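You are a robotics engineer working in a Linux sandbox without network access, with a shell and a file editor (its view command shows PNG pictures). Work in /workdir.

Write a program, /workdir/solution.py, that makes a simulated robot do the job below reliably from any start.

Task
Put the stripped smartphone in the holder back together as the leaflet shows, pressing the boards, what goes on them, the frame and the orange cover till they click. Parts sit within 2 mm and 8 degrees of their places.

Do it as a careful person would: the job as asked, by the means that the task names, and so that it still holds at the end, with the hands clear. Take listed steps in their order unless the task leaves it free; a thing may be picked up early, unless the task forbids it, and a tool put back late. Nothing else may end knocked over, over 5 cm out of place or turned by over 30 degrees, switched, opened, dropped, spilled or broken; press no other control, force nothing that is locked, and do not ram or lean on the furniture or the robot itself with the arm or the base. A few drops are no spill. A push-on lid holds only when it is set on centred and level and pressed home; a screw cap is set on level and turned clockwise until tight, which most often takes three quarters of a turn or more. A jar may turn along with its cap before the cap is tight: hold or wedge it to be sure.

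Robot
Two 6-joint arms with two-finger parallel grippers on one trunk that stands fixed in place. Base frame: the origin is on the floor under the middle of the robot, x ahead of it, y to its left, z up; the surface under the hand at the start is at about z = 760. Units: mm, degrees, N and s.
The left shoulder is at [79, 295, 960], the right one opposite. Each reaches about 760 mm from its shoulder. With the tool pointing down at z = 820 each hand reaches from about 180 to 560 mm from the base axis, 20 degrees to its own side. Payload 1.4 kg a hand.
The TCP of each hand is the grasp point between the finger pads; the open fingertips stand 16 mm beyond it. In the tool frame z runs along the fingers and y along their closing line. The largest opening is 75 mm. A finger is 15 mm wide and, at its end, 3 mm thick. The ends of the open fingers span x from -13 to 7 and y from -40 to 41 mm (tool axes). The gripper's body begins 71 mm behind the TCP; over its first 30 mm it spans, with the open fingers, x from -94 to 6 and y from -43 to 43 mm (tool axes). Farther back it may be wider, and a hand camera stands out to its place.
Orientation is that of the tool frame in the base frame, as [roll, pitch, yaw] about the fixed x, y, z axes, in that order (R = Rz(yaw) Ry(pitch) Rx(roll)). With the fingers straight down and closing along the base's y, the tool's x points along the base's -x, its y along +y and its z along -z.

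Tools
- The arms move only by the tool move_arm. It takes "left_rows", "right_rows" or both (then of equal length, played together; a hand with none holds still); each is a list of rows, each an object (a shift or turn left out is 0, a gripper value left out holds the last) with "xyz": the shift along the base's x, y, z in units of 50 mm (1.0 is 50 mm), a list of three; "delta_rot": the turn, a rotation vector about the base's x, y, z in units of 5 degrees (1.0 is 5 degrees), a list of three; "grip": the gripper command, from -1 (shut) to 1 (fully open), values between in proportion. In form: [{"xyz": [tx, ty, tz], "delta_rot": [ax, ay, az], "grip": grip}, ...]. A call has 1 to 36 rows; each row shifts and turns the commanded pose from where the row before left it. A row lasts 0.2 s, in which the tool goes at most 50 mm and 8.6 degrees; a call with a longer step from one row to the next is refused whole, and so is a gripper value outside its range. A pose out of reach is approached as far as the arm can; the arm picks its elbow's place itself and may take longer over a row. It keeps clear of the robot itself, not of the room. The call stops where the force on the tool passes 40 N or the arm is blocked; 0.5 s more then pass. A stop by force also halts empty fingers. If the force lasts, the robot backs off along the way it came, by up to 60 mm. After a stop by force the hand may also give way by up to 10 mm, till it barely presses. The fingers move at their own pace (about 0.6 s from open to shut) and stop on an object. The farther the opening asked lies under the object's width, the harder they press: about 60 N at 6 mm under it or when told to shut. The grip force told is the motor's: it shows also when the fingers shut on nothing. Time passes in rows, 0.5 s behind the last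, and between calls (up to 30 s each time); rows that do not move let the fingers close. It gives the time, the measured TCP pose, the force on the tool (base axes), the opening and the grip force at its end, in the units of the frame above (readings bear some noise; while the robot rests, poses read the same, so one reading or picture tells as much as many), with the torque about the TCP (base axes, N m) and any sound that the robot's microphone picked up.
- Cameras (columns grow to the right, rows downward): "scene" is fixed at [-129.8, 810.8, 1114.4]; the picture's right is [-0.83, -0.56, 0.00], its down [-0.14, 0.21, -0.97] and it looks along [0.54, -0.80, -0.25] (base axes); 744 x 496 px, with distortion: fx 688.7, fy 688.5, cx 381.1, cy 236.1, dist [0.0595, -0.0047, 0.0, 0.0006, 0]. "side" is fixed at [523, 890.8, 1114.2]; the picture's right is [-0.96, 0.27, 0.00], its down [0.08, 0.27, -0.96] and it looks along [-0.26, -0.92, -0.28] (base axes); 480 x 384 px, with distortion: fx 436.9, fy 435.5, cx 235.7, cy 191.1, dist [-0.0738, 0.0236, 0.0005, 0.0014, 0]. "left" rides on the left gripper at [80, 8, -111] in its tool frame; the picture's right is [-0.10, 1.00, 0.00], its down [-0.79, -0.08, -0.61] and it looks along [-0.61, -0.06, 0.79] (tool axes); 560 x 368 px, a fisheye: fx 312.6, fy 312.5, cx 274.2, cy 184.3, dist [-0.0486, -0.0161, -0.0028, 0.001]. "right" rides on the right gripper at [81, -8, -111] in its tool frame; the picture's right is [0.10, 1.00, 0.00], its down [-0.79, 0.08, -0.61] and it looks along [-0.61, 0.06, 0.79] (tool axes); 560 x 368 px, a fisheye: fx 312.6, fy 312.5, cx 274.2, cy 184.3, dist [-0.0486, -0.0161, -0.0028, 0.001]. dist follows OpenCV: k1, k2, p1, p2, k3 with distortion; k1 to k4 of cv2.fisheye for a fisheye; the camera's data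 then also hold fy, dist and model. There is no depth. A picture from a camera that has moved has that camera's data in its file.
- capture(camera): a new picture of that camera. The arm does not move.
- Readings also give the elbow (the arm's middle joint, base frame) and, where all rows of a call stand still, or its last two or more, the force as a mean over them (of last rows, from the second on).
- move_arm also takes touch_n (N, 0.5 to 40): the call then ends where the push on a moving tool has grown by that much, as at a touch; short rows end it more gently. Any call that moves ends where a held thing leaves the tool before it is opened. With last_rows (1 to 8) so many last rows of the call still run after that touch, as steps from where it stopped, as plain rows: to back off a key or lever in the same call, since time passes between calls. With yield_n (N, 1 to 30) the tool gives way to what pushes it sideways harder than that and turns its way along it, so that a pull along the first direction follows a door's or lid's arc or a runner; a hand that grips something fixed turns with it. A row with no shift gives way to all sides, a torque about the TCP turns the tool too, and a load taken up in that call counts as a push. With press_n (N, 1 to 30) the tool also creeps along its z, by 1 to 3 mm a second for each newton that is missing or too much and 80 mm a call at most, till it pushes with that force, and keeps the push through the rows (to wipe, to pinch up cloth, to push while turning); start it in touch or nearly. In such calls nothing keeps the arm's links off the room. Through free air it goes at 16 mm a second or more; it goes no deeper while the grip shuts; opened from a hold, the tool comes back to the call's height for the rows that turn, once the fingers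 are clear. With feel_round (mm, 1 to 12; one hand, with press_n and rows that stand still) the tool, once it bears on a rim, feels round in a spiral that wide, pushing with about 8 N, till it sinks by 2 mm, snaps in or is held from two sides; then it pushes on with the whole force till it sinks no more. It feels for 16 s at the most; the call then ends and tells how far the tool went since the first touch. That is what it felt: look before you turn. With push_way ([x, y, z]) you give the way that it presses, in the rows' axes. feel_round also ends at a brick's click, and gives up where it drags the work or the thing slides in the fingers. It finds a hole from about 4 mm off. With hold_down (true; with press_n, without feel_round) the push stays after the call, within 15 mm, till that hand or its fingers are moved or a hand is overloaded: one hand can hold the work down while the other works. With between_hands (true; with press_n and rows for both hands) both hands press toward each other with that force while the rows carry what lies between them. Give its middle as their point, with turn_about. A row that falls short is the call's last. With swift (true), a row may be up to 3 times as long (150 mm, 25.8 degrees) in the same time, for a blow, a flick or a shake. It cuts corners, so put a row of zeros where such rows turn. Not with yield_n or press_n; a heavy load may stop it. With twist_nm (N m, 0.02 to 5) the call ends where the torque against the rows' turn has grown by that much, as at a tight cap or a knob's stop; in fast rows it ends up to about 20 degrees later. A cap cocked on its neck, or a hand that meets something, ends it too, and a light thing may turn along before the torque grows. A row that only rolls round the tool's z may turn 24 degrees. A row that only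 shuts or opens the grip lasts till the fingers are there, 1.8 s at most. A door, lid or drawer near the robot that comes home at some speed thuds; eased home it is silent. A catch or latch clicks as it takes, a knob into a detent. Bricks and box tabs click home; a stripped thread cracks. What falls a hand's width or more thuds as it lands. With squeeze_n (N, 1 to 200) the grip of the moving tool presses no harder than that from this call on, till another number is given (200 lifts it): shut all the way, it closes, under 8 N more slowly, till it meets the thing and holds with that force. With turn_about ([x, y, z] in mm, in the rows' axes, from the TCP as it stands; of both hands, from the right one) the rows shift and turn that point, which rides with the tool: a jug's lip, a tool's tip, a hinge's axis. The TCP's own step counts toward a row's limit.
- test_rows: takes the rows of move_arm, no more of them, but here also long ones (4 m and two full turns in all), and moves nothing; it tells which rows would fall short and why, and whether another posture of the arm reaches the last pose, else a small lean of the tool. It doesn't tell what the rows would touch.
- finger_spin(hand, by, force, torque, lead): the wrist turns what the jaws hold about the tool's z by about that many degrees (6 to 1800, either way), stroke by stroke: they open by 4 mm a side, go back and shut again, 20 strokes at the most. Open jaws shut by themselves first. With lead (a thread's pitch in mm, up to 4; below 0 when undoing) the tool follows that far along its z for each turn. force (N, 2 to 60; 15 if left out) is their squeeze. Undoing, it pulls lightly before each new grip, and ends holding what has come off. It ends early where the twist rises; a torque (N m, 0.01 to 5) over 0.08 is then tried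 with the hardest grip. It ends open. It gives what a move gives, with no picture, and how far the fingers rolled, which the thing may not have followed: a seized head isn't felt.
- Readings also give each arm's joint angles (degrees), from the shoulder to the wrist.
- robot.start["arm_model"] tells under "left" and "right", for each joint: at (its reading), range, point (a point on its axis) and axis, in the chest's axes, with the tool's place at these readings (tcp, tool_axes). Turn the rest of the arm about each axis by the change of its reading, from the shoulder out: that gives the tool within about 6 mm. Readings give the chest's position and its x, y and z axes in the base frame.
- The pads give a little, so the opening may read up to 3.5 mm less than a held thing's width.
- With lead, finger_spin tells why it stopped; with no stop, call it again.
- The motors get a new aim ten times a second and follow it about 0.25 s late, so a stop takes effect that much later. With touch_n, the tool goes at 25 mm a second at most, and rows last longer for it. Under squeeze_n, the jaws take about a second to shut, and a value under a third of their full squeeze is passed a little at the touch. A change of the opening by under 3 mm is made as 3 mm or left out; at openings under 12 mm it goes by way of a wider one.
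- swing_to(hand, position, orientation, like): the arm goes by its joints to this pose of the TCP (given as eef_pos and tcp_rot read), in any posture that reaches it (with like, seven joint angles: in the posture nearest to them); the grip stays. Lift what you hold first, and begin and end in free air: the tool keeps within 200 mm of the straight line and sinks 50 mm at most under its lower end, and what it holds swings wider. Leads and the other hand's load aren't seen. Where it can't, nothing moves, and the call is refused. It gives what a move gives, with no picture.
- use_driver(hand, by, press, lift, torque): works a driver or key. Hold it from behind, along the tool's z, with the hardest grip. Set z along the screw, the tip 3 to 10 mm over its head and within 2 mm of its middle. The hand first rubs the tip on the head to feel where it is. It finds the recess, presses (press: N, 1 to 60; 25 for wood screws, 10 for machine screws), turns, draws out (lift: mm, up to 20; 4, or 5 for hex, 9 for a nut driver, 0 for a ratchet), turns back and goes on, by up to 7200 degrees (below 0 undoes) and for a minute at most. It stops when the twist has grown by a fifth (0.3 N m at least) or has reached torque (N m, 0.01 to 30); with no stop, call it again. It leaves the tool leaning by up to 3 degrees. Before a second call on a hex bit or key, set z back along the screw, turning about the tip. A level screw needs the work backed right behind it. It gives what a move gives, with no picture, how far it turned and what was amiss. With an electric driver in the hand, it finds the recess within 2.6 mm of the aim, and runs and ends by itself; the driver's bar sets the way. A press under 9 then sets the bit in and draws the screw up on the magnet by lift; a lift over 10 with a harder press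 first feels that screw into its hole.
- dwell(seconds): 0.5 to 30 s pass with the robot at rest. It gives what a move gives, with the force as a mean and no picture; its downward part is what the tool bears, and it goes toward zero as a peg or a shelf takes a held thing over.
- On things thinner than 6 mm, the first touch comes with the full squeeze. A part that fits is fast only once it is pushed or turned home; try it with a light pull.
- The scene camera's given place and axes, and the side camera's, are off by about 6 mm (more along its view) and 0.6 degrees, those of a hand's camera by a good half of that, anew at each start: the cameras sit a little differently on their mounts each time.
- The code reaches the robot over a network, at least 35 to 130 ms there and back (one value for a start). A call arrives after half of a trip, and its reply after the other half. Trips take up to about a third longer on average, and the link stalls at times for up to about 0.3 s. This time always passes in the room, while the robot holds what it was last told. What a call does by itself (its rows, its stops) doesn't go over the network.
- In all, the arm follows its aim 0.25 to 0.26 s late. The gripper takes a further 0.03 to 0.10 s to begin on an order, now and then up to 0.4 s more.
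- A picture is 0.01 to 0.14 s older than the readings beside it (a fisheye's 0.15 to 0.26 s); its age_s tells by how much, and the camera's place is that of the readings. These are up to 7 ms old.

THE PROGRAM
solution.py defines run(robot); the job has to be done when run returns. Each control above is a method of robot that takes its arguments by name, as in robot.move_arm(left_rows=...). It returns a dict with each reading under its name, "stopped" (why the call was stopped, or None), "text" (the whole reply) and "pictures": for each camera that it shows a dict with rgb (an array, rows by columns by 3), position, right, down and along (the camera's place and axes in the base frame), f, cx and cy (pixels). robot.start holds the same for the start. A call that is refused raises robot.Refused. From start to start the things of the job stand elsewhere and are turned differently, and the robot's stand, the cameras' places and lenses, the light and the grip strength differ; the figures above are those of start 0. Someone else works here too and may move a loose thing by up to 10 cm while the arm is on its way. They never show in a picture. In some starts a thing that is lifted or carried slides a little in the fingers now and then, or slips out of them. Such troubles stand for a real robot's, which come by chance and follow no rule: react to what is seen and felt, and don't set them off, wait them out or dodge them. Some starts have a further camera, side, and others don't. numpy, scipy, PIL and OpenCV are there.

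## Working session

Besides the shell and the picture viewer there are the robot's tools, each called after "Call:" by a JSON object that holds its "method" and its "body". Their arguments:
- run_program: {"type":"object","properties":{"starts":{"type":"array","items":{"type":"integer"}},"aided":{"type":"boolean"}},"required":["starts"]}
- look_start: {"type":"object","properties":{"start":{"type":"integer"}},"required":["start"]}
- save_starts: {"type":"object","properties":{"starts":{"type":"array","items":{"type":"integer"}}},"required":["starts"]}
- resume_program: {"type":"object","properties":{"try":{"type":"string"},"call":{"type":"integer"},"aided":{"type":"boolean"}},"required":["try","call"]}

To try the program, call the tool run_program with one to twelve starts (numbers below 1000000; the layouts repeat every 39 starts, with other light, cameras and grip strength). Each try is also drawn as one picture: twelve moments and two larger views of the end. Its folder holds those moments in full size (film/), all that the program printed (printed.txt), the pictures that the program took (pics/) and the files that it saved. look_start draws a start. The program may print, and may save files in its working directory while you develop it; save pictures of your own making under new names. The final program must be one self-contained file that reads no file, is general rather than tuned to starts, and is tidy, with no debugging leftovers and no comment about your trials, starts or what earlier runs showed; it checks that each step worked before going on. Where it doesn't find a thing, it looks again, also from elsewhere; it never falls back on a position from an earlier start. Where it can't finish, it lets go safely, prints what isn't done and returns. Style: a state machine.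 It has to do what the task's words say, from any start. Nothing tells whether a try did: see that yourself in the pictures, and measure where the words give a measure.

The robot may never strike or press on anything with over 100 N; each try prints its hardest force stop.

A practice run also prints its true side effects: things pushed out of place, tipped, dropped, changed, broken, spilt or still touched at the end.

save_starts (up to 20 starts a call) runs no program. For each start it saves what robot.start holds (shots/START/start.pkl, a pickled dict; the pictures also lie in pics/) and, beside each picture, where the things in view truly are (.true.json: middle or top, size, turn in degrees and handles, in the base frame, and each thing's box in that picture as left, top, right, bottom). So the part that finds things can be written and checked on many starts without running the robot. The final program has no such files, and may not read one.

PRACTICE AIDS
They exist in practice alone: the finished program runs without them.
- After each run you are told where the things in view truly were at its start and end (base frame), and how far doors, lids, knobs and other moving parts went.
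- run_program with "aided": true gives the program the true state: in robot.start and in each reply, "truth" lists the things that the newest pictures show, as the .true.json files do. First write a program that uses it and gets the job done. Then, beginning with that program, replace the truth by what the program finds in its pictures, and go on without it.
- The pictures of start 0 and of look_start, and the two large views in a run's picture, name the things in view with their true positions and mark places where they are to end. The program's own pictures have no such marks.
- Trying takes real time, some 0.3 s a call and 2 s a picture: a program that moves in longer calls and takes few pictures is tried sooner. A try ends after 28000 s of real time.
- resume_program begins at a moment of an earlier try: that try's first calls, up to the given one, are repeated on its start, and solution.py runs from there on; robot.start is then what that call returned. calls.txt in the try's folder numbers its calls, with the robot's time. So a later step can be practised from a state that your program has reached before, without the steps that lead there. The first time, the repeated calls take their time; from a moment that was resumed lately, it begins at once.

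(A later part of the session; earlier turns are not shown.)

```bash
cd /workdir/dev; cat src/70_job.py
```

```text
# ---------------------------------------------------------------- the job

class State(enum.Enum):
    CALIBRATE, SURVEY, NEXT, EXAMINE, PLAN, PICK, LAY_DOWN, INSERT, CHECK, RUB, PRESS, REVIEW, AUDIT, RECOVER, \
        FINISH, DONE = range(16)


NUDGES = np.array([(0, 0, 0), (2, 0, 0), (-2, 0, 0), (0, 2, 0), (0, -2, 0), (2, 2, 0), (2, -2, 0), (-2, 2, 0), (-2, -2, 0)], float)
DRAG_LOAD = 4.0
PAD_GIVE = 1.1
MOST_SETBACKS = 12
SURVEY_STOPS = (((-90, 0, 0, 0), (-70, 110, 0, -10), (-70, 250, 15, -10), (-150, 260, 0, -15), (-150, 100, -20, -15),
                 (-40, 30, -30, 20)),
                ((-150, 20, 20, -10), (-20, 80, -45, 0), (10, 190, -20, 5), (-20, 310, 20, 0), (-130, 330, 30, -10),
                 (-160, 180, 0, -20)))      # the left hand's x, y, bearing and lean


class Job:
    """The state machine: each state is a method that returns the next one."""

    def __init__(self, robot):
        self.robot, self.bench = robot, Bench()
        self.sounds = Counter()
        self.arms = [Arm(robot, name, self.sounds) for name in ("left", "right")]
        self.planners, self.setbacks, self.layings = {}, Counter(), Counter()
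        self.part = self.hold = None
        self.held = None        # the part's pose in the hand
        self.crosswise = False      # whether it felt as if it lay a quarter turn from how it looks
        self.doubtful = set()       # the parts whose lie has to be seen from near by
        self.touches = []       # what the fingertips have done to the part since it was set down
        self.snaps = {}     # how many clicks had been heard when each part was picked
        self.springs = 0        # how often it has clicked and sprung out again under the fingertips
        self.audited = True     # whether the parts that don't click have been looked at since the last one went in
        self.suspects = None        # the parts still to be pressed again, after one was heard to come out
        self.unexplained = 0        # clicks that stayed missing even so
        self.examined = None, 0.0       # the part last seen from near by, and how surely
        self.lost_at = None     # where to look first for a part whose place is unknown
        self.shunned = []       # parts with places where they only seemed to be
        self.surveys = 0
        self.views = []

    def run(self):
        state = State.CALIBRATE
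        while state is not State.DONE:
            log(f"== {state.name} {self.part and self.part.name} t {self.robot.t} cpu {time.process_time():.0f}")  # dev
            try:
                state = getattr(self, state.name.lower())()
            except Exception as trouble:        # whatever it is, the hand is freed and the part taken up anew
                if not isinstance(trouble, Trouble): log("CRASH", __import__("traceback").format_exc()); print("CRASH", repr(trouble))  # dev
                log("TROUBLE", trouble, self.arm.reply["stopped"])  # dev
                state = self.setback(State.RECOVER) if state is not State.FINISH else State.DONE
        left = [part.name for part in self.bench.parts if part not in self.bench.seated]
        left += ["a part that came unclicked"] * (self.unexplained > 0)
        print("Not done: " + ", ".join(left) if left else "The phone is assembled.")

    def setback(self, then):
        self.setbacks[self.part] += 1
        return then if self.setbacks[self.part] <= MOST_SETBACKS else State.FINISH

    @property
    def planner(self):
        if self.part not in self.planners:
            self.planners[self.part] = Planner(self.bench, self.arms, self.part)
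        return self.planners[self.part]

    @property
    def due(self):
        return next((part for part in self.bench.parts if part not in self.bench.seated), None)

    @property
    def spare_clicks(self):
        """How many more parts are fast, by the sounds, than are taken for seated."""
        return self.sounds["snap"] - self.sounds["pop"] + self.unexplained - sum(part.clicks for part in self.bench.seated)

    @property
    def may_be_fast(self):
        """Whether the part has clicked since it was picked; it mustn't be pulled at then."""
        return self.part.clicks and self.sounds["snap"] > self.snaps.get(self.part, math.inf)

    # -- looking

    def use(self, arm):
        if arm is not self.arm:
            self.arm.park()
        self.arm = arm
        return arm

    def look(self):
        cargo = [apply(self.held, self.part.corners)] if self.arm.gripped else []
        view = self.arm.locate(self.arm.capture(), BENCH_EDGES, cargo)
        keep(view, self)  # dev
        return view

    def look_round(self, point, views, count):
        """Adds pictures of a point from other sides till there are so many."""
        def cost(option):
            effort, arm, _, sight = option
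            nearest = max((sight @ unit(view.eye - point) for view in views), default=0)
            return effort + 3 * (arm is not self.arm) + 0.12 * max(0, 50 - math.acos(min(nearest, 1)) / DEG)

        while len(views) < count:
            options = viewpoints(self.arms, point, 31 if over_holder(point, 45) else 14)
            if not options:
                raise Trouble("there is nowhere to look from")
            _, arm, q, _ = min(options, key=cost)
            self.use(arm).travel(q, FULL_OPENING)
            views = views + [self.look()]
            views[-1].target = point
        return views

    def sight(self, part, views):
        """How a part lies at or near its seat (None if it doesn't show there), and the views that tell."""
        goal = self.bench.seat(part)
        for count, least in ((2, 0.25), (4, 0.08)):
            views = self.look_round(apply(goal, part.middle), views, count)
            placed, score = find_on_phone(views, part, goal)
            log(f"  sight {part.name} score {score:.2f}", tw(inverse(goal) @ placed))  # dev
            for view in views: view.part = placed  # dev
            if score > least + 0.02 * apart(goal, placed)[0]:
                return placed, views
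        return None, views

    def others(self, parts):
        """The outlines of the holder and of all but these parts."""
        stands = [apply(placed, part.stand_corners) for part, placed in self.bench.stands.items() if part not in parts]
        return [HOLDER_CORNERS, KNOB_CORNERS, *stands, *(silhouette(part, placed) for part, placed in self.bench.poses.items()
                                                         if part not in parts)]

    def spot(self, views, expected, reach):
        """The part's pose, if it lies as expected and within reach of there."""
        part, middle = self.part, apply(expected, self.part.middle)
        if over_holder(middle):
            nudges = [(x, y, 0) for x, y in itertools.product((-2, 0, 2), repeat=2)]
            fit = best_fit(views, part, expected, certainty((2, 2, 0.4), (2, 2, 5)), nudges)
            log("  spot on holder", fit.share, fit.resemblance, tw(inverse(expected) @ fit.pose))  # dev
            return fit.pose if fit.share > 0.3 else None
        sights, swing = best_sights(sights_of(views, self.others([part])), part, middle), min(6, 80 / part.radius)
        find = sights and search(sights, part, middle, reach, swing * np.arange(-4, 5, 2), swing, expected,
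                                 apply(expected, part.corners)[:, 2].min())
        log("  spot", find and find.score, find and tw(inverse(expected) @ find.pose))  # dev
        if not find or find.score < 0.1:
            return None
        if part.small and quarter_turns(expected) != 1:
            flipped = find.pose @ shift(*part.middle) @ turn("x", 180) @ shift(*-part.middle)
            evidence = [compare(*sights[0], part, placed, np.zeros((1, 2)))[0][0] for placed in (find.pose, flipped)]
            if evidence[1] > evidence[0] + 0.1:
                log("  flipped?", evidence)  # dev
                return None
        return fit_lying(views, part, find.pose)

    def fit_held(self, views, slide, rise):
        """Refines the part's pose in the fingers, where it may have slid and risen by about so much."""
        closing, up = self.held[1, :3], (self.arm.hand @ self.held)[2, :3]
        along = unit(np.cross(closing, up))
        axes = np.array([along, closing, np.cross(along, closing)])
        to_axes = np.kron(np.eye(2), axes)
        information = to_axes.T @ certainty((slide, 0.3, rise), (0.6, 1.5, 0.8)) @ to_axes
        nudges = np.outer((0, 1.3, -1.3, 2.6, -2.6), axes[2]) if rise > 0.5 else np.zeros((1, 3))
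        fit = best_fit([self.arm.inside(view) for view in views], self.part, self.held, information, nudges)
        log(f"  held share {fit.share:.2f} like {fit.resemblance:.2f}", tw(inverse(self.held) @ fit.pose))  # dev
        self.held = fit.pose
        views[-1].part = views[-1].hand @ self.held  # dev
        return fit

    def settle_held(self, view, point, low, high):
        """Moves the held part along the line of sight, on which a picture says least, till a point of it is between two heights."""
        there = apply(view.hand @ self.held, point)
        sight = unit(there - view.eye)
        change = np.clip(there[2], low, high) - there[2]
        self.held = inverse(view.hand) @ shift(*(sight * np.clip(change / sight[2], -3, 3))) @ view.hand @ self.held
        if change: log("  settled", change)  # dev

    def tour(self, arm, stops):
        """Pictures over an arm's side of the bench, with the fingers at several openings."""
        views = []
        for x, y, bearing, lean in stops:
            postures = (arm.reach(hand_pose((x, y * arm.side, 100), bearing * arm.side, lean + more)) for more in (0, 10, 20, 30))
            q = next((q for q in postures if q is not None), None)
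            if q is not None:
                self.use(arm).travel(q, (70, 20, 45)[len(views) % 3])
                views.append(arm.capture())
        return views

    # -- states: finding things

    def calibrate(self):
        """Finds the mat, and learns how each hand and its camera truly stand."""
        pictures = self.robot.start["pictures"]
        if self.setbacks[None]:
            pictures = {name: self.robot.capture(camera=name)["pictures"][name] for name in pictures}
        mat = find_mat([View(picture) for picture in pictures.values()])
        if mat is None:
            for arm in self.arms:
                arm.play(arm.ramp([arm.aim + (arm.rest - arm.aim) / 3]))
            return self.setback(State.CALIBRATE)
        for arm in self.arms[::-1]:
            arm.base = inverse(mat)
            arm.park()
        for arm in self.arms:
            views = self.tour(arm, SURVEY_STOPS[0])
            arm.find_mount(views)
            self.views += [arm.locate(view, BENCH_EDGES) for view in views]
        for view in self.views: keep(view, self)  # dev
        return State.SURVEY

    def survey(self):
        """Looks for all loose parts over the whole bench."""
        bench = self.bench
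        if self.surveys:
            self.views = [arm.locate(view, BENCH_EDGES) for arm in sorted(self.arms, key=lambda arm: arm is not self.arm)
                          for view in self.tour(arm, SURVEY_STOPS[self.surveys % 2])]
            for view in self.views: keep(view, self)  # dev
        self.surveys += 1
        loose = [part for part in bench.parts if part not in bench.seated]
        found = take_stock(self.views, loose, self.others(loose), self.shunned, SURVEY_ROUNDS)
        for part, find in found.items():
            log(f"  found {part.name} {find.score:.2f} {find.level}", tw(find.pose))  # dev
            sure = find.score >= 0.45 and lies_plainly(part, find.pose)
            if sure or part in self.doubtful or part not in bench.poses:
                bench.note(part, find.pose)
                (self.doubtful.discard if sure else self.doubtful.add)(part)
        return State.NEXT

    def next(self):
        if self.spare_clicks < 0:
            return State.REVIEW
        self.part, self.suspects = self.due, None
        if self.part is None:
            return State.FINISH
        if self.part.clicks and not self.audited:
            return State.AUDIT
        return State.PLAN if self.part in self.bench.poses else self.setback(State.SURVEY)

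    def audit(self):
        """Makes sure that work beside them has left the small parts that don't click in their pockets."""
        bench, views, self.audited = self.bench, [], True
        for part in [part for part in bench.seated if part.small and not part.clicks]:
            views = [view for view in views if np.linalg.norm(view.target - part.seat[:3, 3]) < 45]
            placed, views = self.sight(part, views)
            if placed is None or not sits_well(part, to_twist(inverse(bench.seat(part)) @ placed)):
                self.part, self.touches, self.hold = part, [], None
                bench.seated.remove(part)
                self.planners.pop(part, None)
                return self.setback(State.CHECK)
        return State.NEXT

    def review(self):
        """Takes up again, nearest first, the parts that may have been heard to come out."""
        bench = self.bench
        if self.suspects is None:
            fast = [part for part in bench.seated if part.clicks]
            here = apply(self.arm.hand, TIP)
            self.suspects = fast[-1:] if fast[-1].shell else \
                sorted(fast, key=lambda part: np.linalg.norm((bench.seat(part)[:3, 3] - here)[:2]) + part.radius)
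        if not self.suspects:
            self.unexplained += 1
            return State.NEXT
        self.part, self.touches, self.springs = self.suspects.pop(0), [], 0
        bench.seated.remove(self.part)
        return State.CHECK

    def examine(self):
        """Looks at the part from near by, or for it round where it was last."""
        part, bench = self.part, self.bench
        point = self.lost_at = apply(bench.poses.pop(part), part.middle) if part in bench.poses else self.lost_at
        views = self.look_round(point, [], 3)
        rivals = [other for other in bench.parts if other.small and part.small and other is not part
                  and (other in self.doubtful or other not in bench.poses)]
        hidden, least = self.others([part, *rivals]), max(-0.05 - 0.03 * self.setbacks[part], -0.2) + 0.3 * (not part.small)
        found = take_stock(views, [part, *rivals], hidden, [], [(least, True, 0.04)], point[:2])
        if part not in found or found[part].score < 0.2:
            found |= take_stock(views, [part], self.others([part]), [], [(0.4, True, 0.04)])
        for other, find in found.items():
            log(f"  examined {other.name} {find.score:.2f} {find.level}", tw(find.pose))  # dev
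            if other is part or find.score > 0.2:
                bench.note(other, fit_lying(views, other, find.pose))
                self.doubtful.add(other)
        if part not in found:
            self.shunned.append((part, point[:2]))
            log("  not here", point)  # dev
< truncated lines 284-361 >
...lf.part.corners)[:, 2].max()
                rise = top + 2.5 - apply(placed @ hand, tip_corners(self.hold.opening))[:, 2].min()
                arm.servo(shift(z=rise) @ placed @ hand, (1.5, 1.5, 2), 1.5)
                placed = self.refine(placed)
            arm.servo(shift(z=higher) @ placed @ hand, (1.2, 1.2, 0.45), 1.2)
            placed = self.refine(placed)
            miss = apply(arm.hand, TIP) - apply(placed @ hand, TIP)
            if np.linalg.norm(miss[:2]) < 2.3 and -1.2 < miss[2] < higher + 0.85:
                break
            log("  off the grasp", arm.count, miss)  # dev
            near = np.linalg.norm(miss) < 2.3
        return placed

    def refine(self, placed):
        """The part's pose from a new picture, given one that is nearly right."""
        view = self.look()
        fit = best_fit([view], self.part, placed, lying(placed, 0.03, 0.05 if lies_flat(placed) else 2), 0.6 * NUDGES[:5])
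        log(f"  near share {fit.share:.2f} like {fit.resemblance:.2f}", tw(inverse(placed) @ fit.pose))  # dev
        view.part = fit.pose  # dev
        return fit.pose if fit.share > 0.2 else placed

    def shut_on(self, placed):
        """Shuts the fingers on the part and sees how it sits in them; tells whether they hold it."""
        arm, grasp = self.arm, self.hold.grasp
        self.held = inverse(grasp.hand)
        self.held[[0, 2], 3] = (inverse(arm.hand) @ placed)[[0, 2], 3]
        arm.clicked, self.snaps[self.part] = False, self.sounds["snap"]
        arm.grip(0, grasp.grip.squeeze)
        felt = arm.opening + PAD_GIVE
        self.crosswise = self.part.near_square and abs(felt - 2 * self.part.half[1 - grasp.grip.axis]) < 0.4
        if arm.reply["stopped"] or arm.squeeze < 12 or not -1.5 < felt - grasp.grip.width < 1 or self.crosswise:
            log("  missed", arm.opening - grasp.grip.width, arm.squeeze, arm.reply["stopped"])  # dev
            arm.grip(self.hold.opening, 10)
            return False
        arm.gripped = arm.opening
        self.fit_held([self.look()], 0.15, 1.5)
        return True

    def let_go(self, spare):
        """Eases off, opens by a little and rises; gives the part's pose as it was let go."""
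        arm, width = self.arm, self.hold.grasp.grip.width
        arm.gripped = None
        if arm.clicked:     # a firm grip would lever it out again
            arm.play([arm.aim], 0, squeeze_n=2)
        arm.ease()
        placed, before = arm.hand @ self.held, arm.hand
        for _ in range(3):      # a smaller change of the opening would go by way of a wider one
            arm.grip(min(max(width + spare, arm.opening + 3.5), FULL_OPENING), 10)
            log("  opened", arm.opening - width, arm.squeeze, arm.hand[:3, 3] - before[:3, 3], dict(self.sounds))  # dev
            if arm.squeeze < 6 and arm.opening > width + 1:
                break
        arm.lift(18)
        self.touches, self.springs = [], 0
        return placed

    def lay_down(self):
        part, hold, arm = self.part, self.hold, self.arm
        if hold.laid is None:
            self.hold = hold = self.planner.lay_down([replace(hold, cost=0.0)])
            if hold is None:
                raise Trouble("there is no room to lay the part down")
        hand = hold.laid @ hold.grasp.hand
        arm.travel(arm.joints_for(shift(z=HOVER) @ hand))
        self.look()
        arm.servo(shift(z=6) @ hand, (3, 3, 2), 2)
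        arm.land(apply(arm.hand @ self.held, part.corners)[:, 2].min(), 1.0)
        middle = apply(self.let_go(hold.opening - hold.grasp.grip.width), part.middle)
        self.bench.poses[part] = resting(part, hold.settled, middle, 0.0)
        if hold.grasp.laying and abs(hold.grasp.lean) > 42:
            self.doubtful.add(part)
        self.layings[part] += 1
        return self.setback(State.NEXT) if self.layings[part] > 3 else State.NEXT

    def land_corner(self, corner, wanted, accept):
        """Sets a point of the held part down over its seat; gives by how much it is off, if that is accepted."""
        part, arm, goal = self.part, self.arm, self.bench.seat(self.part)
        outward = (goal @ inverse(self.held))[:2, 2]
        bias = -3.5 * max(0.0, np.linalg.norm(outward) - 0.35) * unit(outward)      # a leaning hand lands farther out
        arm.servo(shift(z=part.rim + 4.5) @ goal @ wanted @ inverse(self.held), (1.5, 1.5, 2), 1.2, apply(self.held, corner))
        self.views = self.views[-1:] + [self.look()]
        self.fit_held(self.views, 0.6, 0.6)
        for _ in range(3):
            point = apply(self.held, corner)
            arm.servo(goal @ shift(*bias, part.rim + 1.6) @ wanted @ inverse(self.held), (0.7, 0.7, 1.1),
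                      np.clip(30 / part.radius, 0.35, 1), point)
            hover = apply(inverse(goal) @ arm.hand, point) - apply(wanted, corner)  # dev
            arm.land(apply(inverse(goal) @ arm.hand, point)[2], part.rim + 0.5, point)
            view = self.look()
            self.settle_held(view, corner, goal[2, 3] - 0.3, math.inf)
            placed = inverse(goal) @ view.hand @ self.held
            miss = apply(placed, corner) - apply(wanted, corner)
            view.part = goal @ placed  # dev
            log("  landed", arm.count, hover, "->", miss, f"yaw {heading(placed):.1f}")  # dev
            if accept(miss[:2], heading(placed)):
                return miss[:2]
            bias -= 0.5 * np.clip(miss[:2], -2, 2)
            arm.lift(part.rim + 2.5 - miss[2])
        return None

    def drag(self, point, way, room, first):
        """Draws a point of the hand along x and y in turn, this far to a wall each; tells whether the walls held it."""
        arm, axes = self.arm, self.bench.seat(self.part)[:3, :3]
        start, pull = apply(arm.hand, point), np.array([0, 0, -DRAG_LOAD])
        arm.bear([axes @ pull], point)
        for axis in (first, 1 - first):
            trace = []  # dev
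            for force in np.arange(1.8, 7.5, 0.8):
                pull[axis] = way[axis] * force
                arm.bear([axes @ pull], point)
                beyond = way * (axes.T @ (apply(arm.hand, point) - start))[:2] - room
                trace.append(beyond[axis])  # dev
                if beyond.max() > 5.5 or beyond.min() < -room.max() - 4:
                    log("  slid", axis, np.array(trace), beyond)  # dev
                    return False
                if beyond[axis] > 0.5 * force + 0.3:
                    break
            log("  dragged", axis, np.array(trace))  # dev
            pull[axis] = way[axis] * 2.0
        arm.bear([axes @ pull], point)
        return True

    def seek(self, way, first):
        """One try at getting the held part into its seat; tells whether it seems to be in."""
        part, arm, goal = self.part, self.arm, self.bench.seat(self.part)
        inward, short = way * part.guide.value, np.abs(part.shortfall)
        wanted = entry(part, way, self.hold.raised)
        if part.guide is Guide.NOTHING:
            return self.land_corner(np.zeros(3), wanted, lambda miss, yaw: np.abs(miss).max() < 1.3
                                    and abs(yaw) * DEG * part.radius < 0.7) is not None
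        corner = np.array([*way * part.half, 0])
        miss = self.land_corner(corner, wanted, lambda miss, _: np.all((inward * miss < short - 0.6) & (inward * miss > -2.6)))
        point = apply(self.held, corner)
        if miss is None or not self.drag(point, inward, short - inward * miss, first):
            return False
        view = self.look()
        view.part = view.hand @ self.held  # dev
        off, doubt = (apply(inverse(goal) @ view.hand, point) - corner) * [*inward, 1], blur(view, goal[:3, 3])
        log("  cornered", way, off, f"yaw {heading(inverse(goal) @ view.hand @ self.held):.1f}")  # dev
        if np.any(off[:2] < -1.5 * doubt) or np.any(off[:2] > 2.2 * doubt):
            return False
        if self.hold.raised:        # the far side will drop in as it is let go
            return True
        level = pose(goal[:3, :3], apply(arm.hand, point) - goal[:3, :3] @ corner - 0.5 * UP) @ inverse(self.held)
        stops = arm.line(level, point)
        pull = 1.5 if part.guide is Guide.LID else 2.5 + 1.2 * (off[:2] < -0.8)     # a lid would draw the phone along
        push = goal[:3, :3] @ [*pull * inward, -6]
        arm.bear([push] * len(stops), point, stops)
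        arm.bear([push, -6 * UP], self.held[:3, 3])
        view = self.look()
        view.part = view.hand @ self.held  # dev
        place = (inverse(goal) @ view.hand @ self.held)[:3, 3]
        log("  level", tw(inverse(goal) @ view.hand @ self.held))  # dev
        riding = place[2] - off[2] > (2.5 if part.clicks else 0.95)
        return arm.clicked or not riding and np.all(np.abs(place[:2]) < 2.0 * doubt)

    def push_home(self, point):
        """Presses ever harder till it clicks."""
        for forces in ((10, 14, 18, 21, 24), (24, 27, 30, 32)):
            if not self.arm.clicked:
                with contextlib.suppress(Blocked):
                    self.arm.bear([-force * UP for force in forces], point)
                log("  pressed", self.arm.force, self.arm.clicked, apply(self.arm.hand, point) - self.bench.seat(self.part)[:3, 3])  # dev

    def insert(self):
        part, hold, arm, goal = self.part, self.hold, self.arm, self.bench.seat(self.part)
        arm.travel(arm.joints_for(shift(z=part.rim + 10) @ goal @ turn("y", -hold.raised) @ hold.grasp.hand))
        self.views = [self.look()]
        log("  q", arm.q / DEG)  # dev
        for attempt in range(5):
            first = 0 if part.shell else attempt % 2
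            if self.seek(hold.ways[attempt % len(hold.ways)], first) or self.may_be_fast:
                firm = part.clicks and not part.thin and not hold.raised
                if firm:
                    self.push_home(self.held[:3, 3])
                if self.may_be_fast or not firm or attempt:
                    return self.release()
            arm.lift(part.rim + 5)
        self.planner.blame(hold)
        return self.setback(State.LAY_DOWN)

    def release(self):
        """Lets go of the part over its seat."""
        self.bench.poses[self.part] = self.bench.seat(self.part)
        self.let_go(self.planner.widest(self.hold.grasp))
        return State.CHECK

    def check(self):
        """Sees how the part lies after it was let go over its seat, and what is still to be done to it."""
        part, arm, goal = self.part, self.arm, self.bench.seat(self.part)
        if self.may_be_fast and self.spare_clicks > 0:
            return self.seated()
        arm.grip(min(2 * part.radius + 40, FULL_OPENING), 45)
        placed, _ = self.sight(part, [self.look()])
        off = np.zeros(6) if placed is None else to_twist(inverse(goal) @ placed)
        aside, pressed = np.abs(off[:2]).max(), self.touches[-1:] == [State.PRESS]
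        if self.may_be_fast and (not part.small if placed is None else aside < 1.8):
            return self.seated() if pressed and self.springs != 1 else State.PRESS
        if placed is None:
            return self.setback(State.EXAMINE)
        self.bench.poses[part] = placed
        if not part.clicks and sits_well(part, off):
            return self.seated()
        swing = abs(off[5]) * (part.symmetry <= 4)
        if swing < min(10, 120 / part.radius) * DEG and len(self.touches) < 4:
            ends = aside + swing * part.radius * part.long * (not part.shell)
            if part.clicks and ends < (1.3 if part.guide is Guide.POCKET else 2.0) and not pressed:
                return State.PRESS
            if part.guide is Guide.POCKET and aside < min(3.5, 0.65 * min(part.half)) and self.touches.count(State.RUB) < 2:
                return State.RUB
        if self.hold:
            self.planner.blame(self.hold)
        return self.setback(State.PLAN)

    def seated(self):
        self.bench.poses[self.part] = self.bench.seat(self.part)
        self.bench.seated.append(self.part)
        self.audited &= self.part.clicks
        return State.NEXT

    def touch(self, state):
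        """Sets the fingertips lightly on the part as it lies over its seat; gives the point of the hand that bears."""
        part, placed = self.part, self.bench.seat(self.part)
        self.touches.append(state)
        placed[:2, 3] = self.bench.poses[part][:2, 3]
        arm, hand, point = self.planner.press_pose(placed)
        self.use(arm).travel(arm.joints_for(shift(z=8) @ hand), part.press_opening)
        self.look()
        arm.servo(shift(z=4) @ hand, (1, 1, 1.2), 1, point)
        arm.clicked = False
        arm.land(apply(arm.hand, point)[2] - apply(hand, point)[2], 2.7, point)
        return point

    def rub(self):
        """Draws a part that rides on its seat's rim into the seat with the fingertips."""
        off = to_twist(inverse(self.bench.seat(self.part)) @ self.bench.poses[self.part])
        lean = off[:2] + 0.5 * self.part.half * [-off[4], off[3]]       # it rides up on the side to which it is off
        way, point = -lean / np.abs(lean).max(), self.touch(State.RUB)
        start = apply(self.arm.hand, point)
        far = 3.5 if self.part.guide is Guide.POCKET else np.linalg.norm(off[:2])
        for force in (1.5, 2.3, 3.1, 3.9, 4.7):
            self.arm.bear([[*force * way, -DRAG_LOAD]], point)
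            log("  rubbed", way, apply(self.arm.hand, point) - start)  # dev
            if np.linalg.norm((apply(self.arm.hand, point) - start)[:2]) > far:
                break
        self.arm.lift(18)
        return State.CHECK

    def press(self):
        """Presses the part home with the fingertips."""
        before = self.sounds["snap"]
        self.push_home(self.touch(State.PRESS))
        self.arm.lift(18)
        self.springs = self.springs + 1 if self.sounds["snap"] > before and not self.arm.clicked else 0
        if self.springs > 1:        # so it is loose, and may be picked again
            self.snaps[self.part] = self.sounds["snap"]
        return State.CHECK

    def recover(self):
        """Gets the hand free after something went wrong."""
        part, arm = self.part, self.arm
        if arm.gripped and self.may_be_fast:
            return self.release()
        if self.lost_at is None and not arm.gripped:
            self.lost_at = apply(arm.hand, TIP) * [1, 1, 0]
        if apply(arm.hand, TIP)[2] < 45:
            arm.lift(15)
        if arm.gripped:
            self.planner.blame(self.hold)
            self.hold = replace(self.hold, laid=None)
            return State.LAY_DOWN
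        if part in self.bench.poses and over_holder(self.bench.poses[part][:3, 3]):
            return State.CHECK
        return State.EXAMINE if part else State.CALIBRATE

    def finish(self):
        """Lets go of whatever is held, low over the bench, and clears the hands away."""
        arm = self.arm
        if arm.gripped:
            self.lay_down()
        arm.park()
        return State.DONE


def run(robot):
    Job(robot).run()
```

```bash
cd /workdir/dev; sed -n 280,365p src/70_job.py
```

```text
                self.doubtful.add(other)
        if part not in found:
            self.shunned.append((part, point[:2]))
            log("  not here", point)  # dev
            return self.setback(State.NEXT)
        for view in views: view.part = bench.poses[part]  # dev
        if np.linalg.norm(apply(bench.poses[part], part.middle) - point) > 25:
            return self.setback(State.EXAMINE)
        self.doubtful.discard(part)
        self.examined = part, found[part].score
        return State.PLAN

    def plan(self):
        """Chooses the next move of the part or, if it is hemmed in, of a neighbour."""
        part, bench = self.part, self.bench
        placed = bench.poses[part]
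        if part in self.doubtful:
            return State.EXAMINE
        self.hold = self.planner.next_move(aside=part is not self.due)
        if self.hold:
            log("  hold", self.hold.kind, round(self.hold.cost, 1), self.hold.grasp.grip.middle, self.hold.settled is not None and tw(self.hold.settled))  # dev
            return State.PICK
        gaps = {other: gap_to(apply(placed, part.skirt), [(there, other.blocks)]) + 5 * self.setbacks[other]
                for other, there in bench.poses.items() if other is not part and other not in bench.seated}
        if part is self.due and min(gaps.values(), default=math.inf) < 20 and not over_holder(placed[:3, 3]):
            self.setbacks[part] += 1
            self.part = min(gaps, key=gaps.get)
            return self.setback(State.PLAN)
        if part is self.due and over_holder(placed[:3, 3]):
            self.touches = self.touches[-1:]
            return self.setback(State.PRESS if part.clicks and self.touches != [State.PRESS] else State.RUB)
        return self.setback(State.EXAMINE if part is self.due else State.NEXT)

    # -- states: moving things

    def pick(self):
        part, hold = self.part, self.hold
        arm, grasp, placed = self.use(hold.arm), hold.grasp, hold.turned
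        arm.travel(arm.joints_for(shift(z=HOVER) @ placed @ grasp.hand), hold.opening)
        (examined, sureness), self.examined = self.examined, (None, 0.0)
        seen = self.spot([self.look()], placed, 8)
        if seen is None and examined is not part:
            return self.setback(State.CHECK if over_holder(placed[:3, 3]) and self.setbacks[part] % 2 else State.EXAMINE)
        placed = placed if seen is None else seen
        self.bench.poses[part] = placed
        if self.planner.pick_cost(hold, placed)[0] == math.inf:
            return self.setback(State.PLAN)
        for attempt in range(4):
            placed = self.bench.poses[part] = self.surround(placed, 0.15 * attempt, attempt > 0)
            log("  at grasp", arm.count, tw(inverse(placed @ grasp.hand) @ arm.hand), arm.q / DEG)  # dev
            if not self.shut_on(placed):
                if self.crosswise:
                    self.bench.poses[part] = placed @ turn("z", 90)
                    arm.lift(HOVER)
                    return self.setback(State.PLAN)
                self.planner.blame(hold)
                if examined is part and sureness < 0.15:
                    self.shunned.append((part, self.bench.poses.pop(part)[:2, 3]))
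                    arm.lift(HOVER)
                    return self.setback(State.NEXT)
                return self.setback(State.RECOVER)
            standing_out = apply(inverse(self.held), tip_corners(grasp.grip.width))[:, 2].min()
            log("  shut", arm.opening - grasp.grip.width, "out", standing_out, grasp.grip.floor)  # dev
            leeway = (2.7 if part.guide is Guide.NOTHING else 1.2) + 0.2 * attempt
            if hold.laid is not None or standing_out > grasp.grip.floor - leeway or attempt == 3:
                break
            if not lies_plainly(part, placed) or over_holder(placed[:3, 3]):      # it can't be let go here
                self.hold = hold = self.planner.lay_down([replace(hold, cost=0.0)]) or hold
                break
            placed = shift(*(arm.hand @ self.held)[:2, 3] - placed[:2, 3]) @ placed
            arm.grip(hold.opening, 10)     # it has ridden up between the fingers
        del self.bench.poses[part]
        self.lost_at = None
        arm.lift(HOVER)
        return State.INSERT if hold.laid is None else State.LAY_DOWN

    def surround(self, placed, higher, near):
        """Brings the open fingers round the part, from over it unless they are near; gives its pose as it is then seen."""
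        arm, hand = self.arm, self.hold.grasp.hand
        for _ in range(3):
            if not near:
                top = apply(placed, self.part.corners)[:, 2].max()
                rise = top + 2.5 - apply(placed @ hand, tip_corners(self.hold.opening))[:, 2].min()
                arm.servo(shift(z=rise) @ placed @ hand, (1.5, 1.5, 2), 1.5)
                placed = self.refine(placed)
            arm.servo(shift(z=higher) @ placed @ hand, (1.2, 1.2, 0.45), 1.2)
```

```bash
cd /workdir/dev; cat src/25_parts.py src/50_grasp.py
```

```text
# ---------------------------------------------------------------- the parts
# A part's frame has its origin under its middle and, once it is seated, the mat frame's axes.

class Paint(enum.Enum):
    """Red, green and blue in the light from above, with the mat as the standard; then how much it shines."""
    RED = (1.17, 0.5, 0.45, 0)
    AMBER = (1.3, 0.85, 0.5, 0.3)
    ORANGE = (1.43, 0.72, 0.38, 0)
    YELLOW = (1.33, 1.13, 0.53, 0)
    GREEN = (0.53, 0.77, 0.57, 0.9)
    BLUE = (0.55, 0.68, 1.0, 0.3)
    NAVY = (0.6, 0.66, 0.76, 0.9)
    BLACK = (0.39, 0.39, 0.42, 0.4)
    GLASS = (0.47, 0.45, 0.44, 1)
    GREY = (0.62, 0.64, 0.67, 0)
    MESH = (0.77, 0.74, 0.68, 0.25)
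    WHITE = (1.52, 1.5, 1.42, 0)
    STEEL = (1.02, 1.0, 0.95, 0.5)
    SILVER = (1.55, 1.52, 1.45, 0.9)
    GOLD = (1.4, 1.17, 0.6, 1)

    @property
    def rgb(self):
        return np.array(self.value[:3])


@dataclass
class Shape:
    """A block, a disc or a flat patch on a part; one without paint is a hole."""
    size: tuple
    z: tuple
    paint: Paint
    at: tuple = (0.0, 0.0)
    corner: float = 0.0
    solid: bool = True

    def covers(self, points, margin=0.0):
        beyond = np.abs(points[:, :2] - self.at) - np.array(self.size) / 2 + self.corner
        return np.linalg.norm(np.maximum(beyond, 0), axis=1) + np.minimum(beyond.max(1), 0) < self.corner + margin

    def rim(self, gap):
        """Points round its outline, and their outward normals."""
        flat, points, normals = np.array(self.size) / 2 - self.corner, [], []
        trim = 0 if self.corner else 0.9
        for normal in np.array([[1, 0], [0, 1], [-1, 0], [0, -1]]):
            across = normal[::-1] * [-1, 1]
            out, half = abs(flat @ normal), abs(flat @ across)
            if half > trim:
                for along in np.linspace(trim - half, half - trim, max(2, int(2 * half / gap))):
                    points.append((out + self.corner) * normal + along * across)
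                    normals.append(normal)
            count = math.ceil(self.corner * math.pi / 2 / gap)
            for angle in (np.arange(count) + 0.5) * math.pi / 2 / max(count, 1):
                normals.append(normal * math.cos(angle) + across * math.sin(angle))
                points.append(out * normal + half * across + self.corner * normals[-1])
        return np.array(points) + self.at, np.column_stack([normals, np.zeros(len(normals))])

    def faces(self):
        """Its faces' outlines and normals, the top last."""
        corners = np.array([(1, 1), (-1, 1), (-1, -1), (1, -1), (1, 1)]) * (np.array(self.size) / 2 - self.corner) + self.at
        ring = []
        for quarter, (a, b) in enumerate(zip(corners, corners[1:])):
            angles = (quarter + np.linspace(0, 1, 4 if self.corner else 1)[::-1]) * math.pi / 2
            arc = (a + self.corner * np.column_stack([np.cos(angles), np.sin(angles)]))[::-1]
            count = math.ceil(np.linalg.norm(b - a) / 20)
            ring += [*arc[:-1], *(arc[-1] + (b - a) * i / count for i in range(count))]
        low, high = (np.column_stack([ring, np.full(len(ring), z)]) for z in self.z)
        for i in range(len(ring)) if self.solid else ():
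            yield np.array([low[i - 1], low[i], high[i], high[i - 1]]), unit(np.cross(low[i] - low[i - 1], UP))
        if self.solid:
            yield low, -UP
        yield high, UP


def patch(size, z, paint, at=(0.0, 0.0), corner=0.0):
    return Shape(size, (z, z), paint, at, corner, False)


def spot(width, z, paint, at=(0.0, 0.0)):
    return patch((width, width), z, paint, at, width / 2)


def socket(size, at, board):
    """The low wall round a seat on a board."""
    return [Shape((size[0] + 2.5, size[1] + 2.5), (2, 3.1), Paint.STEEL, at), patch(size, 2.85, board, at)]


@dataclass
class Grip:
    """Two opposite faces: their normal's axis, their middle, how far apart and how long and high they are."""
    axis: int
    middle: tuple
    width: float
    length: float
    z: tuple
    floor: float        # the fingers stay this far over the part's underside at its seat
    cost: float = 0.0
    squeeze: float = 45.0
    seats: bool = True      # or it only serves to lay the part down elsewhere


class Guide(enum.Enum):
    """What leads a part into its seat; the value is the way to draw its low corner, outwards or inwards."""
    POCKET = 1
    NOTHING = 0
    LID = -1


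class Part:
    """A part with its seat (on the phone or on a board), the height of the rim round that, and where to press it."""

    def __init__(self, name, shapes, seat, symmetry, rim, grips=None, floor=0.0, on=None, guide=Guide.POCKET,
                 clicks=True, press=(0, 0, 0), on_stand=False, thin=False, slack=2.6):
        self.name, self.shapes, self.symmetry, self.on, self.clicks = name, shapes, symmetry, on, clicks
        self.seat, self.rim, self.guide, self.on_stand = shift(*seat), rim, guide, on_stand
        self.press_at, self.press_opening = np.array(press[:2], float), press[2]
        solids = [shape for shape in shapes if shape.solid]
        self.half = np.max([np.abs(s.at) + np.array(s.size) / 2 for s in solids], axis=0)
        self.height = max(s.z[1] for s in solids)
        self.radius = math.hypot(*self.half)
        self.small, self.long, self.shell = self.radius < 12, max(self.half) > 30, self.radius > 60
        self.tumbles, self.near_square = self.radius < 17, symmetry == 2 and np.ptp(self.half) < 0.6
        self.shortfall = guide.value * np.minimum(slack, 0.52 * self.half)      # of its low corner, as it is set down
        self.thin = thin        # it doesn't stand out of the fingers far enough to be pressed home in them
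        self.middle = np.array([0, 0, self.height / 2])
        self.corners = np.array(list(itertools.product(*zip(-self.half, self.half), (0, self.height))))
        self.skirt = np.array([[*point, min(self.height, 3)] for point in Shape(2 * self.half, (0, 0), None).rim(1.5)[0]])
        self.stand = np.array([[*-np.maximum(self.half - 2.5, 3), -STAND_Z], [*np.maximum(self.half - 2.5, 3), -0.5]])
        self.stand_corners = np.array(list(itertools.product(*self.stand.T)))
        self.blocks = np.array([[[*(s.at + k * np.array(s.size) / 2), z] for k, z in zip((-1, 1), s.z)] for s in solids])
        self.grips = grips or [Grip(axis, (0, 0), 2 * self.half[axis], 2 * self.half[1 - axis], (0, self.height), floor)
                               for axis in (0, 1) if 2 * self.half[axis] < FULL_OPENING - 10]
        self.edges = np.vstack([rows for shape in shapes for rows in self.edges_of(shape)])
        outlines, normals, self.paints = zip(*((*face, shape.paint) for shape in shapes for face in shape.faces()))
        self.points, self.normals = np.vstack(outlines), np.array(normals)
        self.starts = np.cumsum([0, *map(len, outlines)])       # where each face's outline begins among the points
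        self.looks = np.array([paint.value if paint else (0, 0, 0, 0) for paint in self.paints])

    def edges_of(self, shape):
        points, outward = shape.rim(1.2 if self.radius < 20 else 2.0)
        below = [s.paint for s in self.shapes[:self.shapes.index(shape)] if s.covers(np.array([shape.at]))[0]]
        step = unit(shape.paint.rgb - below[-1].rgb) if below and shape.paint and below[-1] else ANY
        each = np.ones((len(points), 1))
        along = np.cross(UP, outward)
        body, facing = shape.solid and shape.z[0] == 0, outward - 0.25 * UP
        yield np.hstack([points, each * shape.z[1], along, -outward, each * step, each * UP, facing if body else each * UP])
        if body:
            yield np.hstack([points, each * shape.z[0], along, each * UP, each * ANY, facing, facing])
            yield np.hstack([points, each * shape.z[0], along, -outward, each * ANY, each * -UP, each * -UP])

    def edges_from(self, eye):
        """The edges that the part itself doesn't hide from a place in its frame."""
        points = self.edges[:, None, :3]
        way = unit(eye - points) + 1e-9
        inset = np.array([0.5, 0.5, 0.3])
        a, b = (self.blocks[:, 0] + inset - points) / way, (self.blocks[:, 1] - inset - points) / way
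        hidden = np.maximum(np.minimum(a, b).max(2), 0.6) < np.maximum(a, b).min(2)
        return self.edges[~hidden.any(1)]

    def turns(self):
        """The turns about its z that leave it as it is."""
        return [turn("z", 360 * i / self.symmetry) for i in range(self.symmetry)]

    def facings(self, odd):
        """The rotations that lay it upright each way round or, if it can tumble and odd ones are wanted, on any face."""
        if not self.speck(odd):
            return [turn("z", angle) for angle in range(0, 360 // self.symmetry, 90 if np.ptp(self.half) < 5 else 180)]
        return [np.eye(4)] + ([turn("x", 90), turn("x", 180)] + [turn("y", 90)] * (self.symmetry < 4 and self.small)) * odd

    def speck(self, odd):
        """Whether its outline tells too little of its bearing."""
        return self.small or self.tumbles and odd


def make_parts():
    """The parts in the leaflet's order."""
    p = Paint
    loose = dict(rim=2.1, floor=3.0, clicks=False)
    logic = Part("logic board", [
        Shape((50, 34.5), (0, 2), p.NAVY), *socket((13.1, 15.2), (13.15, -7.85), p.NAVY),
        *socket((15.2, 14.2), (-11.5, -6.7), p.NAVY), *socket((10.2, 10.2), (12.0, 10.7), p.NAVY),
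        *socket((12.2, 12.2), (-12.5, 10.2), p.NAVY),
        *[Shape((3.5, 12.05), (2, 6.55), p.STEEL, (x, 0.1)) for x in (-23.27, 23.27)]],
        (0, 30.7, FLOOR_Z), 1, 2.1, on_stand=True,
        grips=[Grip(0, (0, 0.1), 50, 12, (2, 6.5), 3.0)] + [Grip(1, (x, 0.1), 12, 3.5, (2, 6.5), 3.4, 3) for x in (-23.3, 23.3)])
    charging = Part("charging board", [
        Shape((28.1, 21.3), (0, 2), p.GREEN), *socket((12.2, 18.3), (-7.02, -0.36), p.GREEN),
        Shape((8.9, 6.85), (2, 5.55), p.SILVER, (6.15, -7.9))],
        (-5.6, -53.5, FLOOR_Z), 1, 2.1, on_stand=True, press=(-1, 2, 0),
        grips=[Grip(0, (6.15, -7.9), 9, 7, (2, 5.5), 3.3), Grip(1, (6.15, -7.9), 7, 9, (2, 5.5), 2.7)])
    return [
        Part("headphone module", [Shape((7.9, 12.9), (0, 5.7), p.WHITE),
                                  *[patch((5.85, 1.55), 5.9, p.GOLD, (0, y)) for y in (-3.63, 0, 3.63)]],
             (17, 57.8, FLOOR_Z), 2, **loose),
        Part("selfie camera", [Shape((9.1, 9.1), (0, 5.0), p.AMBER), spot(5.85, 5.25, p.GLASS)],
             (-17, 59.5, FLOOR_Z), 4, **loose),
        Part("earpiece", [Shape((13.95, 6.95), (0, 4.95), p.BLACK), patch((11.4, 4.9), 5.15, p.RED)],
             (0, 61, FLOOR_Z), 2, **loose),
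        Part("vibration motor", [Shape((9.85, 9.85), (0, 5.1), p.SILVER, corner=4.925), spot(6.6, 5.25, p.BLUE)],
             (17.5, -55.5, FLOOR_Z), 12, **loose),
        charging, logic,
        Part("sim reader", [Shape((13.1, 15.1), (0, 3.7), p.WHITE), patch((7.9, 8.9), 3.9, p.RED),
                            patch((4.7, 5.3), 3.95, p.GOLD)],
             (13.15, -7.85, 2), 2, 1.6, floor=2.1, on=logic, on_stand=True, thin=True),
        Part("shield can", [Shape((15.0, 14.05), (0, 3.7), p.GOLD)],
             (-11.6, -8.2, 2), 2, 1.6, floor=2.1, on=logic, on_stand=True, thin=True),
        Part("wide camera", [Shape((10, 10), (0, 5.85), p.BLACK), spot(5.8, 6.5, p.BLUE), spot(2.8, 6.5, p.GLASS)],
             (12.0, 10.7, 2), 4, 1.6, floor=2.8, on=logic),
        Part("main camera", [Shape((11.9, 11.9), (0, 6.75), p.SILVER), spot(9.65, 7.15, p.GLASS)],
             (-12.5, 10.2, 2), 4, 1.6, floor=3.4, on=logic),
        Part("loudspeaker", [Shape((11.9, 18), (0, 5.2), p.GREY), patch((8.5, 13.3), 5.6, p.MESH)],
             (-6.7, -0.6, 2), 2, 1.6, floor=2.8, on=charging),
        Part("battery", [Shape((48, 52), (0, 5.85), p.WHITE), patch((48, 4.4), 5.9, p.YELLOW, (0, 23.8))],
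             (0, -15.1, FLOOR_Z), 1, **loose),
        Part("link strip", [Shape((7.2, 60.2), (4.3, 5.27), p.AMBER),
                            *[Shape((6.3, 5.1), (0, 5.55), p.SILVER, (0, y)) for y in (-33.33, 33.33)]],
             (1.4, -14.7, FLOOR_Z + 2), 2, 1.6, guide=Guide.NOTHING, press=(0, 0, 64),
             thin=True, grips=[Grip(0, (0, 0), 7, 30, (4.3, 5.3), floor, cost, 20) for floor, cost in ((1.8, 0), (3.2, 4))]),
        Part("connector clip", [Shape((18.6, 9.1), (1.4, 2.35), p.STEEL),
                                *[Shape((5.6, 8.9), (0, 3.6), p.STEEL, (x, 0)) for x in (-12.1, 12.1)],
                                *[spot(1.85, 3.7, p.BLACK, (x, 0)) for x in (-12.0, 12.0)]],
             (1.4, -11.7, 5.7), 2, 0.8, floor=1.0, on=logic, guide=Guide.NOTHING, on_stand=True),
        Part("mid frame", [Shape((55.6, 137), (0, 10.5), p.GREY, corner=7.2), patch((53, 53.9), 10.5, None, (0, -14.95)),
                           patch((36.6, 13.4), 10.7, p.WHITE, (0, 23.66)), spot(10.7, 10.5, None, (-12.5, 40.75)),
                           spot(8.7, 10.5, None, (12.1, 41.25))],
             (0, 0, FLOOR_Z), 1, 4.0, press=(0, -13, 66), slack=1.5,
             grips=[Grip(0, (0, 0), 55.6, 137, (0, 10.5), 4.0), Grip(1, (0, 40.25), 56.5, 20, (9, 10.5), 4.0, 6, seats=False)]),
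        Part("rear cover", [Shape((59.05, 140), (0, 10.3), p.ORANGE, corner=9.3),
                            patch((41.9, 17.9), 10.7, p.BLACK, (0, 40.73), 5.2)],
             (0, 0, FLOOR_Z + 1), 1, 7.0, floor=4.0, guide=Guide.LID, press=(0, 0, 40), slack=1.9)]


# ---------------------------------------------------------------- grasps

def finger_points(opening):
    """Points over the lower ends of both fingers."""
    zs, backs, thicks = np.array(FINGER_SECTIONS)[::-1].T
    rows = []
    for z in TIP_Z - np.array([0, 1.5, 3, 5, 7.5, 10, 14, 18, 23, 29, 36]):
        back, thick = np.interp(z, zs, backs), np.interp(z, zs, thicks)
        rows += itertools.product(np.linspace(back, TIP_HALF, 7), opening / 2 + np.linspace(0, thick, 3), [z])
    return np.vstack([rows, np.array(rows) * [1, -1, 1]])


def tip_corners(opening):
    return np.array(list(itertools.product((-TIP_HALF, TIP_HALF), np.outer((-1, 1), opening / 2 + np.array([0, TIP_THICK])).flat,
                                           [TIP_Z])))


def gap_to(points, obstacles):
    """The least distance of points from blocks, given as (pose, [low corners, high corners]) pairs."""
    gap = math.inf
    for placed, blocks in obstacles:
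        local = apply(inverse(placed), points)[:, None]
        beyond = np.maximum(blocks[:, 0] - local, local - blocks[:, 1])
        gap = min(gap, (np.linalg.norm(np.maximum(beyond, 0), axis=2) + np.minimum(beyond.max(2), 0)).min())
    return gap


@dataclass
class Grasp:
    grip: Grip
    hand: np.ndarray        # in the part's frame
    cost: float
    bearing: float
    lean: float
    laying: tuple = None    # the hand's leans as it lets go of the part, and once the part has settled


def make_grasps(part, grip, bearing, lean, floors):
    """Ways to lay the pads on a grip's faces: the fullest one, and some to either side of it.

    The floors are pairs of an upward direction in the part's frame and the height over the part's
    lowest point that the fingertips have to keep in it.
    """
    attitude, along = hand_pose((0, 0, 0), bearing, lean), np.eye(3)[1 - grip.axis]
    half = np.array([grip.length / 2, np.ptp(grip.z) / 2])
    middle = np.array([*grip.middle, np.mean(grip.z)])
    basis = np.array([along, UP])
    slides = np.unique(np.round(np.r_[np.arange(-9, 9.1, 1.0), np.linspace(-0.7, 0.7, 5) * half[0]]))
    places = np.array(list(itertools.product(slides, np.arange(-7.5, 7.6, 0.25))))
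    origins = middle + places @ basis - TIP_Z * attitude[:3, 2]
    corners = apply(attitude, tip_corners(grip.width))
    kept = np.all([origins @ up + (corners @ up).min() >= (part.corners @ up).min() + height for up, height in floors], 0)
    origins = origins[kept]
    counts = np.array([math.ceil(2 * half[0]), 7])
    face = (np.indices(counts).reshape(2, -1).T + 0.5) / counts * 2 * half - half
    x, _, z = np.moveaxis((middle + face @ basis - origins[:, None]) @ attitude[:3, :3], 2, 0)
    inside = np.clip(np.minimum.reduce([TIP_Z - z, TIP_HALF - x, 0.75 * (x + TIP_HALF) + 0.66 * (TIP_Z - z)]) / 0.8 + 0.5, 0, 1)
    areas = inside.mean(1) * 4 * half.prod()
    off = np.abs(inside @ face[:, 0]) / (inside.sum(1) + 1e-6)
    merits = np.sqrt(np.minimum(areas, 45)) - 3 * off / max(half[0], 6) + 0.02 * origins[:, 2]
    merits[areas < 2.3] = -math.inf
    grasps, sideways = [], origins @ unit(np.cross(floors[0][0], np.eye(3)[grip.axis]))
    while len(grasps) < 5 + 2 * (len(floors) > 1) and np.isfinite(merits).any():
        best = merits.argmax()
        grasps.append(Grasp(grip, shift(*origins[best]) @ attitude, grip.cost - merits[best], bearing, lean))
        merits[np.abs(sideways - sideways[best]) < max(1.9, 0.3 * half[0])] = -math.inf
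    return [grasp for grasp in grasps if grasp.cost < grasps[0].cost + 2.5]


BEARINGS = ((90, -90), (0, 180))      # of a hand that closes along a part's x, or along its y
LEAN_LIMITS = (-33, 40)


@functools.cache
def upright_grasps(part):
    """The grasps with which a part can be set on its seat."""
    return [grasp for grip in part.grips if grip.seats for bearing in BEARINGS[grip.axis]
            for lean in (-30, -15, 0, 10, 20, 30, 38) for grasp in make_grasps(part, grip, bearing, lean, [(UP, grip.floor)])]


def quarter_turns(placed):
    """How many quarter turns a part is from upright."""
    return round(math.acos(np.clip(placed[2, 2], -1, 1)) / (90 * DEG))


@functools.cache
def moving_grasps(part, up, on_phone):
    """Grasps for laying a part down elsewhere, on the same face or a quarter turn nearer to upright."""
    grasps = []
    for grip in part.grips:
        floor = 1.0 if part.small and not on_phone else grip.floor
        for bearing in BEARINGS[grip.axis] if abs(up[grip.axis]) < 0.5 else ():
            x, _, z = apply(turn("z", -bearing), up)
            lies = math.atan2(-x, z) / DEG
            face = 90 * round(lies / 90)
            ends = {face, 0} if abs(face) < 180 else {face, face - 90, face + 90}
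            for end, lean in itertools.product(ends, (LEAN_LIMITS[0], -15, 0, 15, 30, LEAN_LIMITS[1])):
                settled = lies + lean - end
                laid = float(np.clip(settled, *LEAN_LIMITS))
                if abs(settled - laid) < 22:
                    later_up = (turn("z", bearing) @ turn("y", laid - lies - lean))[:3, 2]
                    found = make_grasps(part, grip, bearing, lies + lean, [(np.array(up), floor), (later_up, floor)])
                    extra = abs(settled - laid) / 8 + (abs(lean) + abs(laid)) / 50
                    grasps += [replace(g, cost=g.cost + extra, laying=(laid, settled)) for g in found]
    return sorted(grasps, key=lambda grasp: grasp.cost)
```

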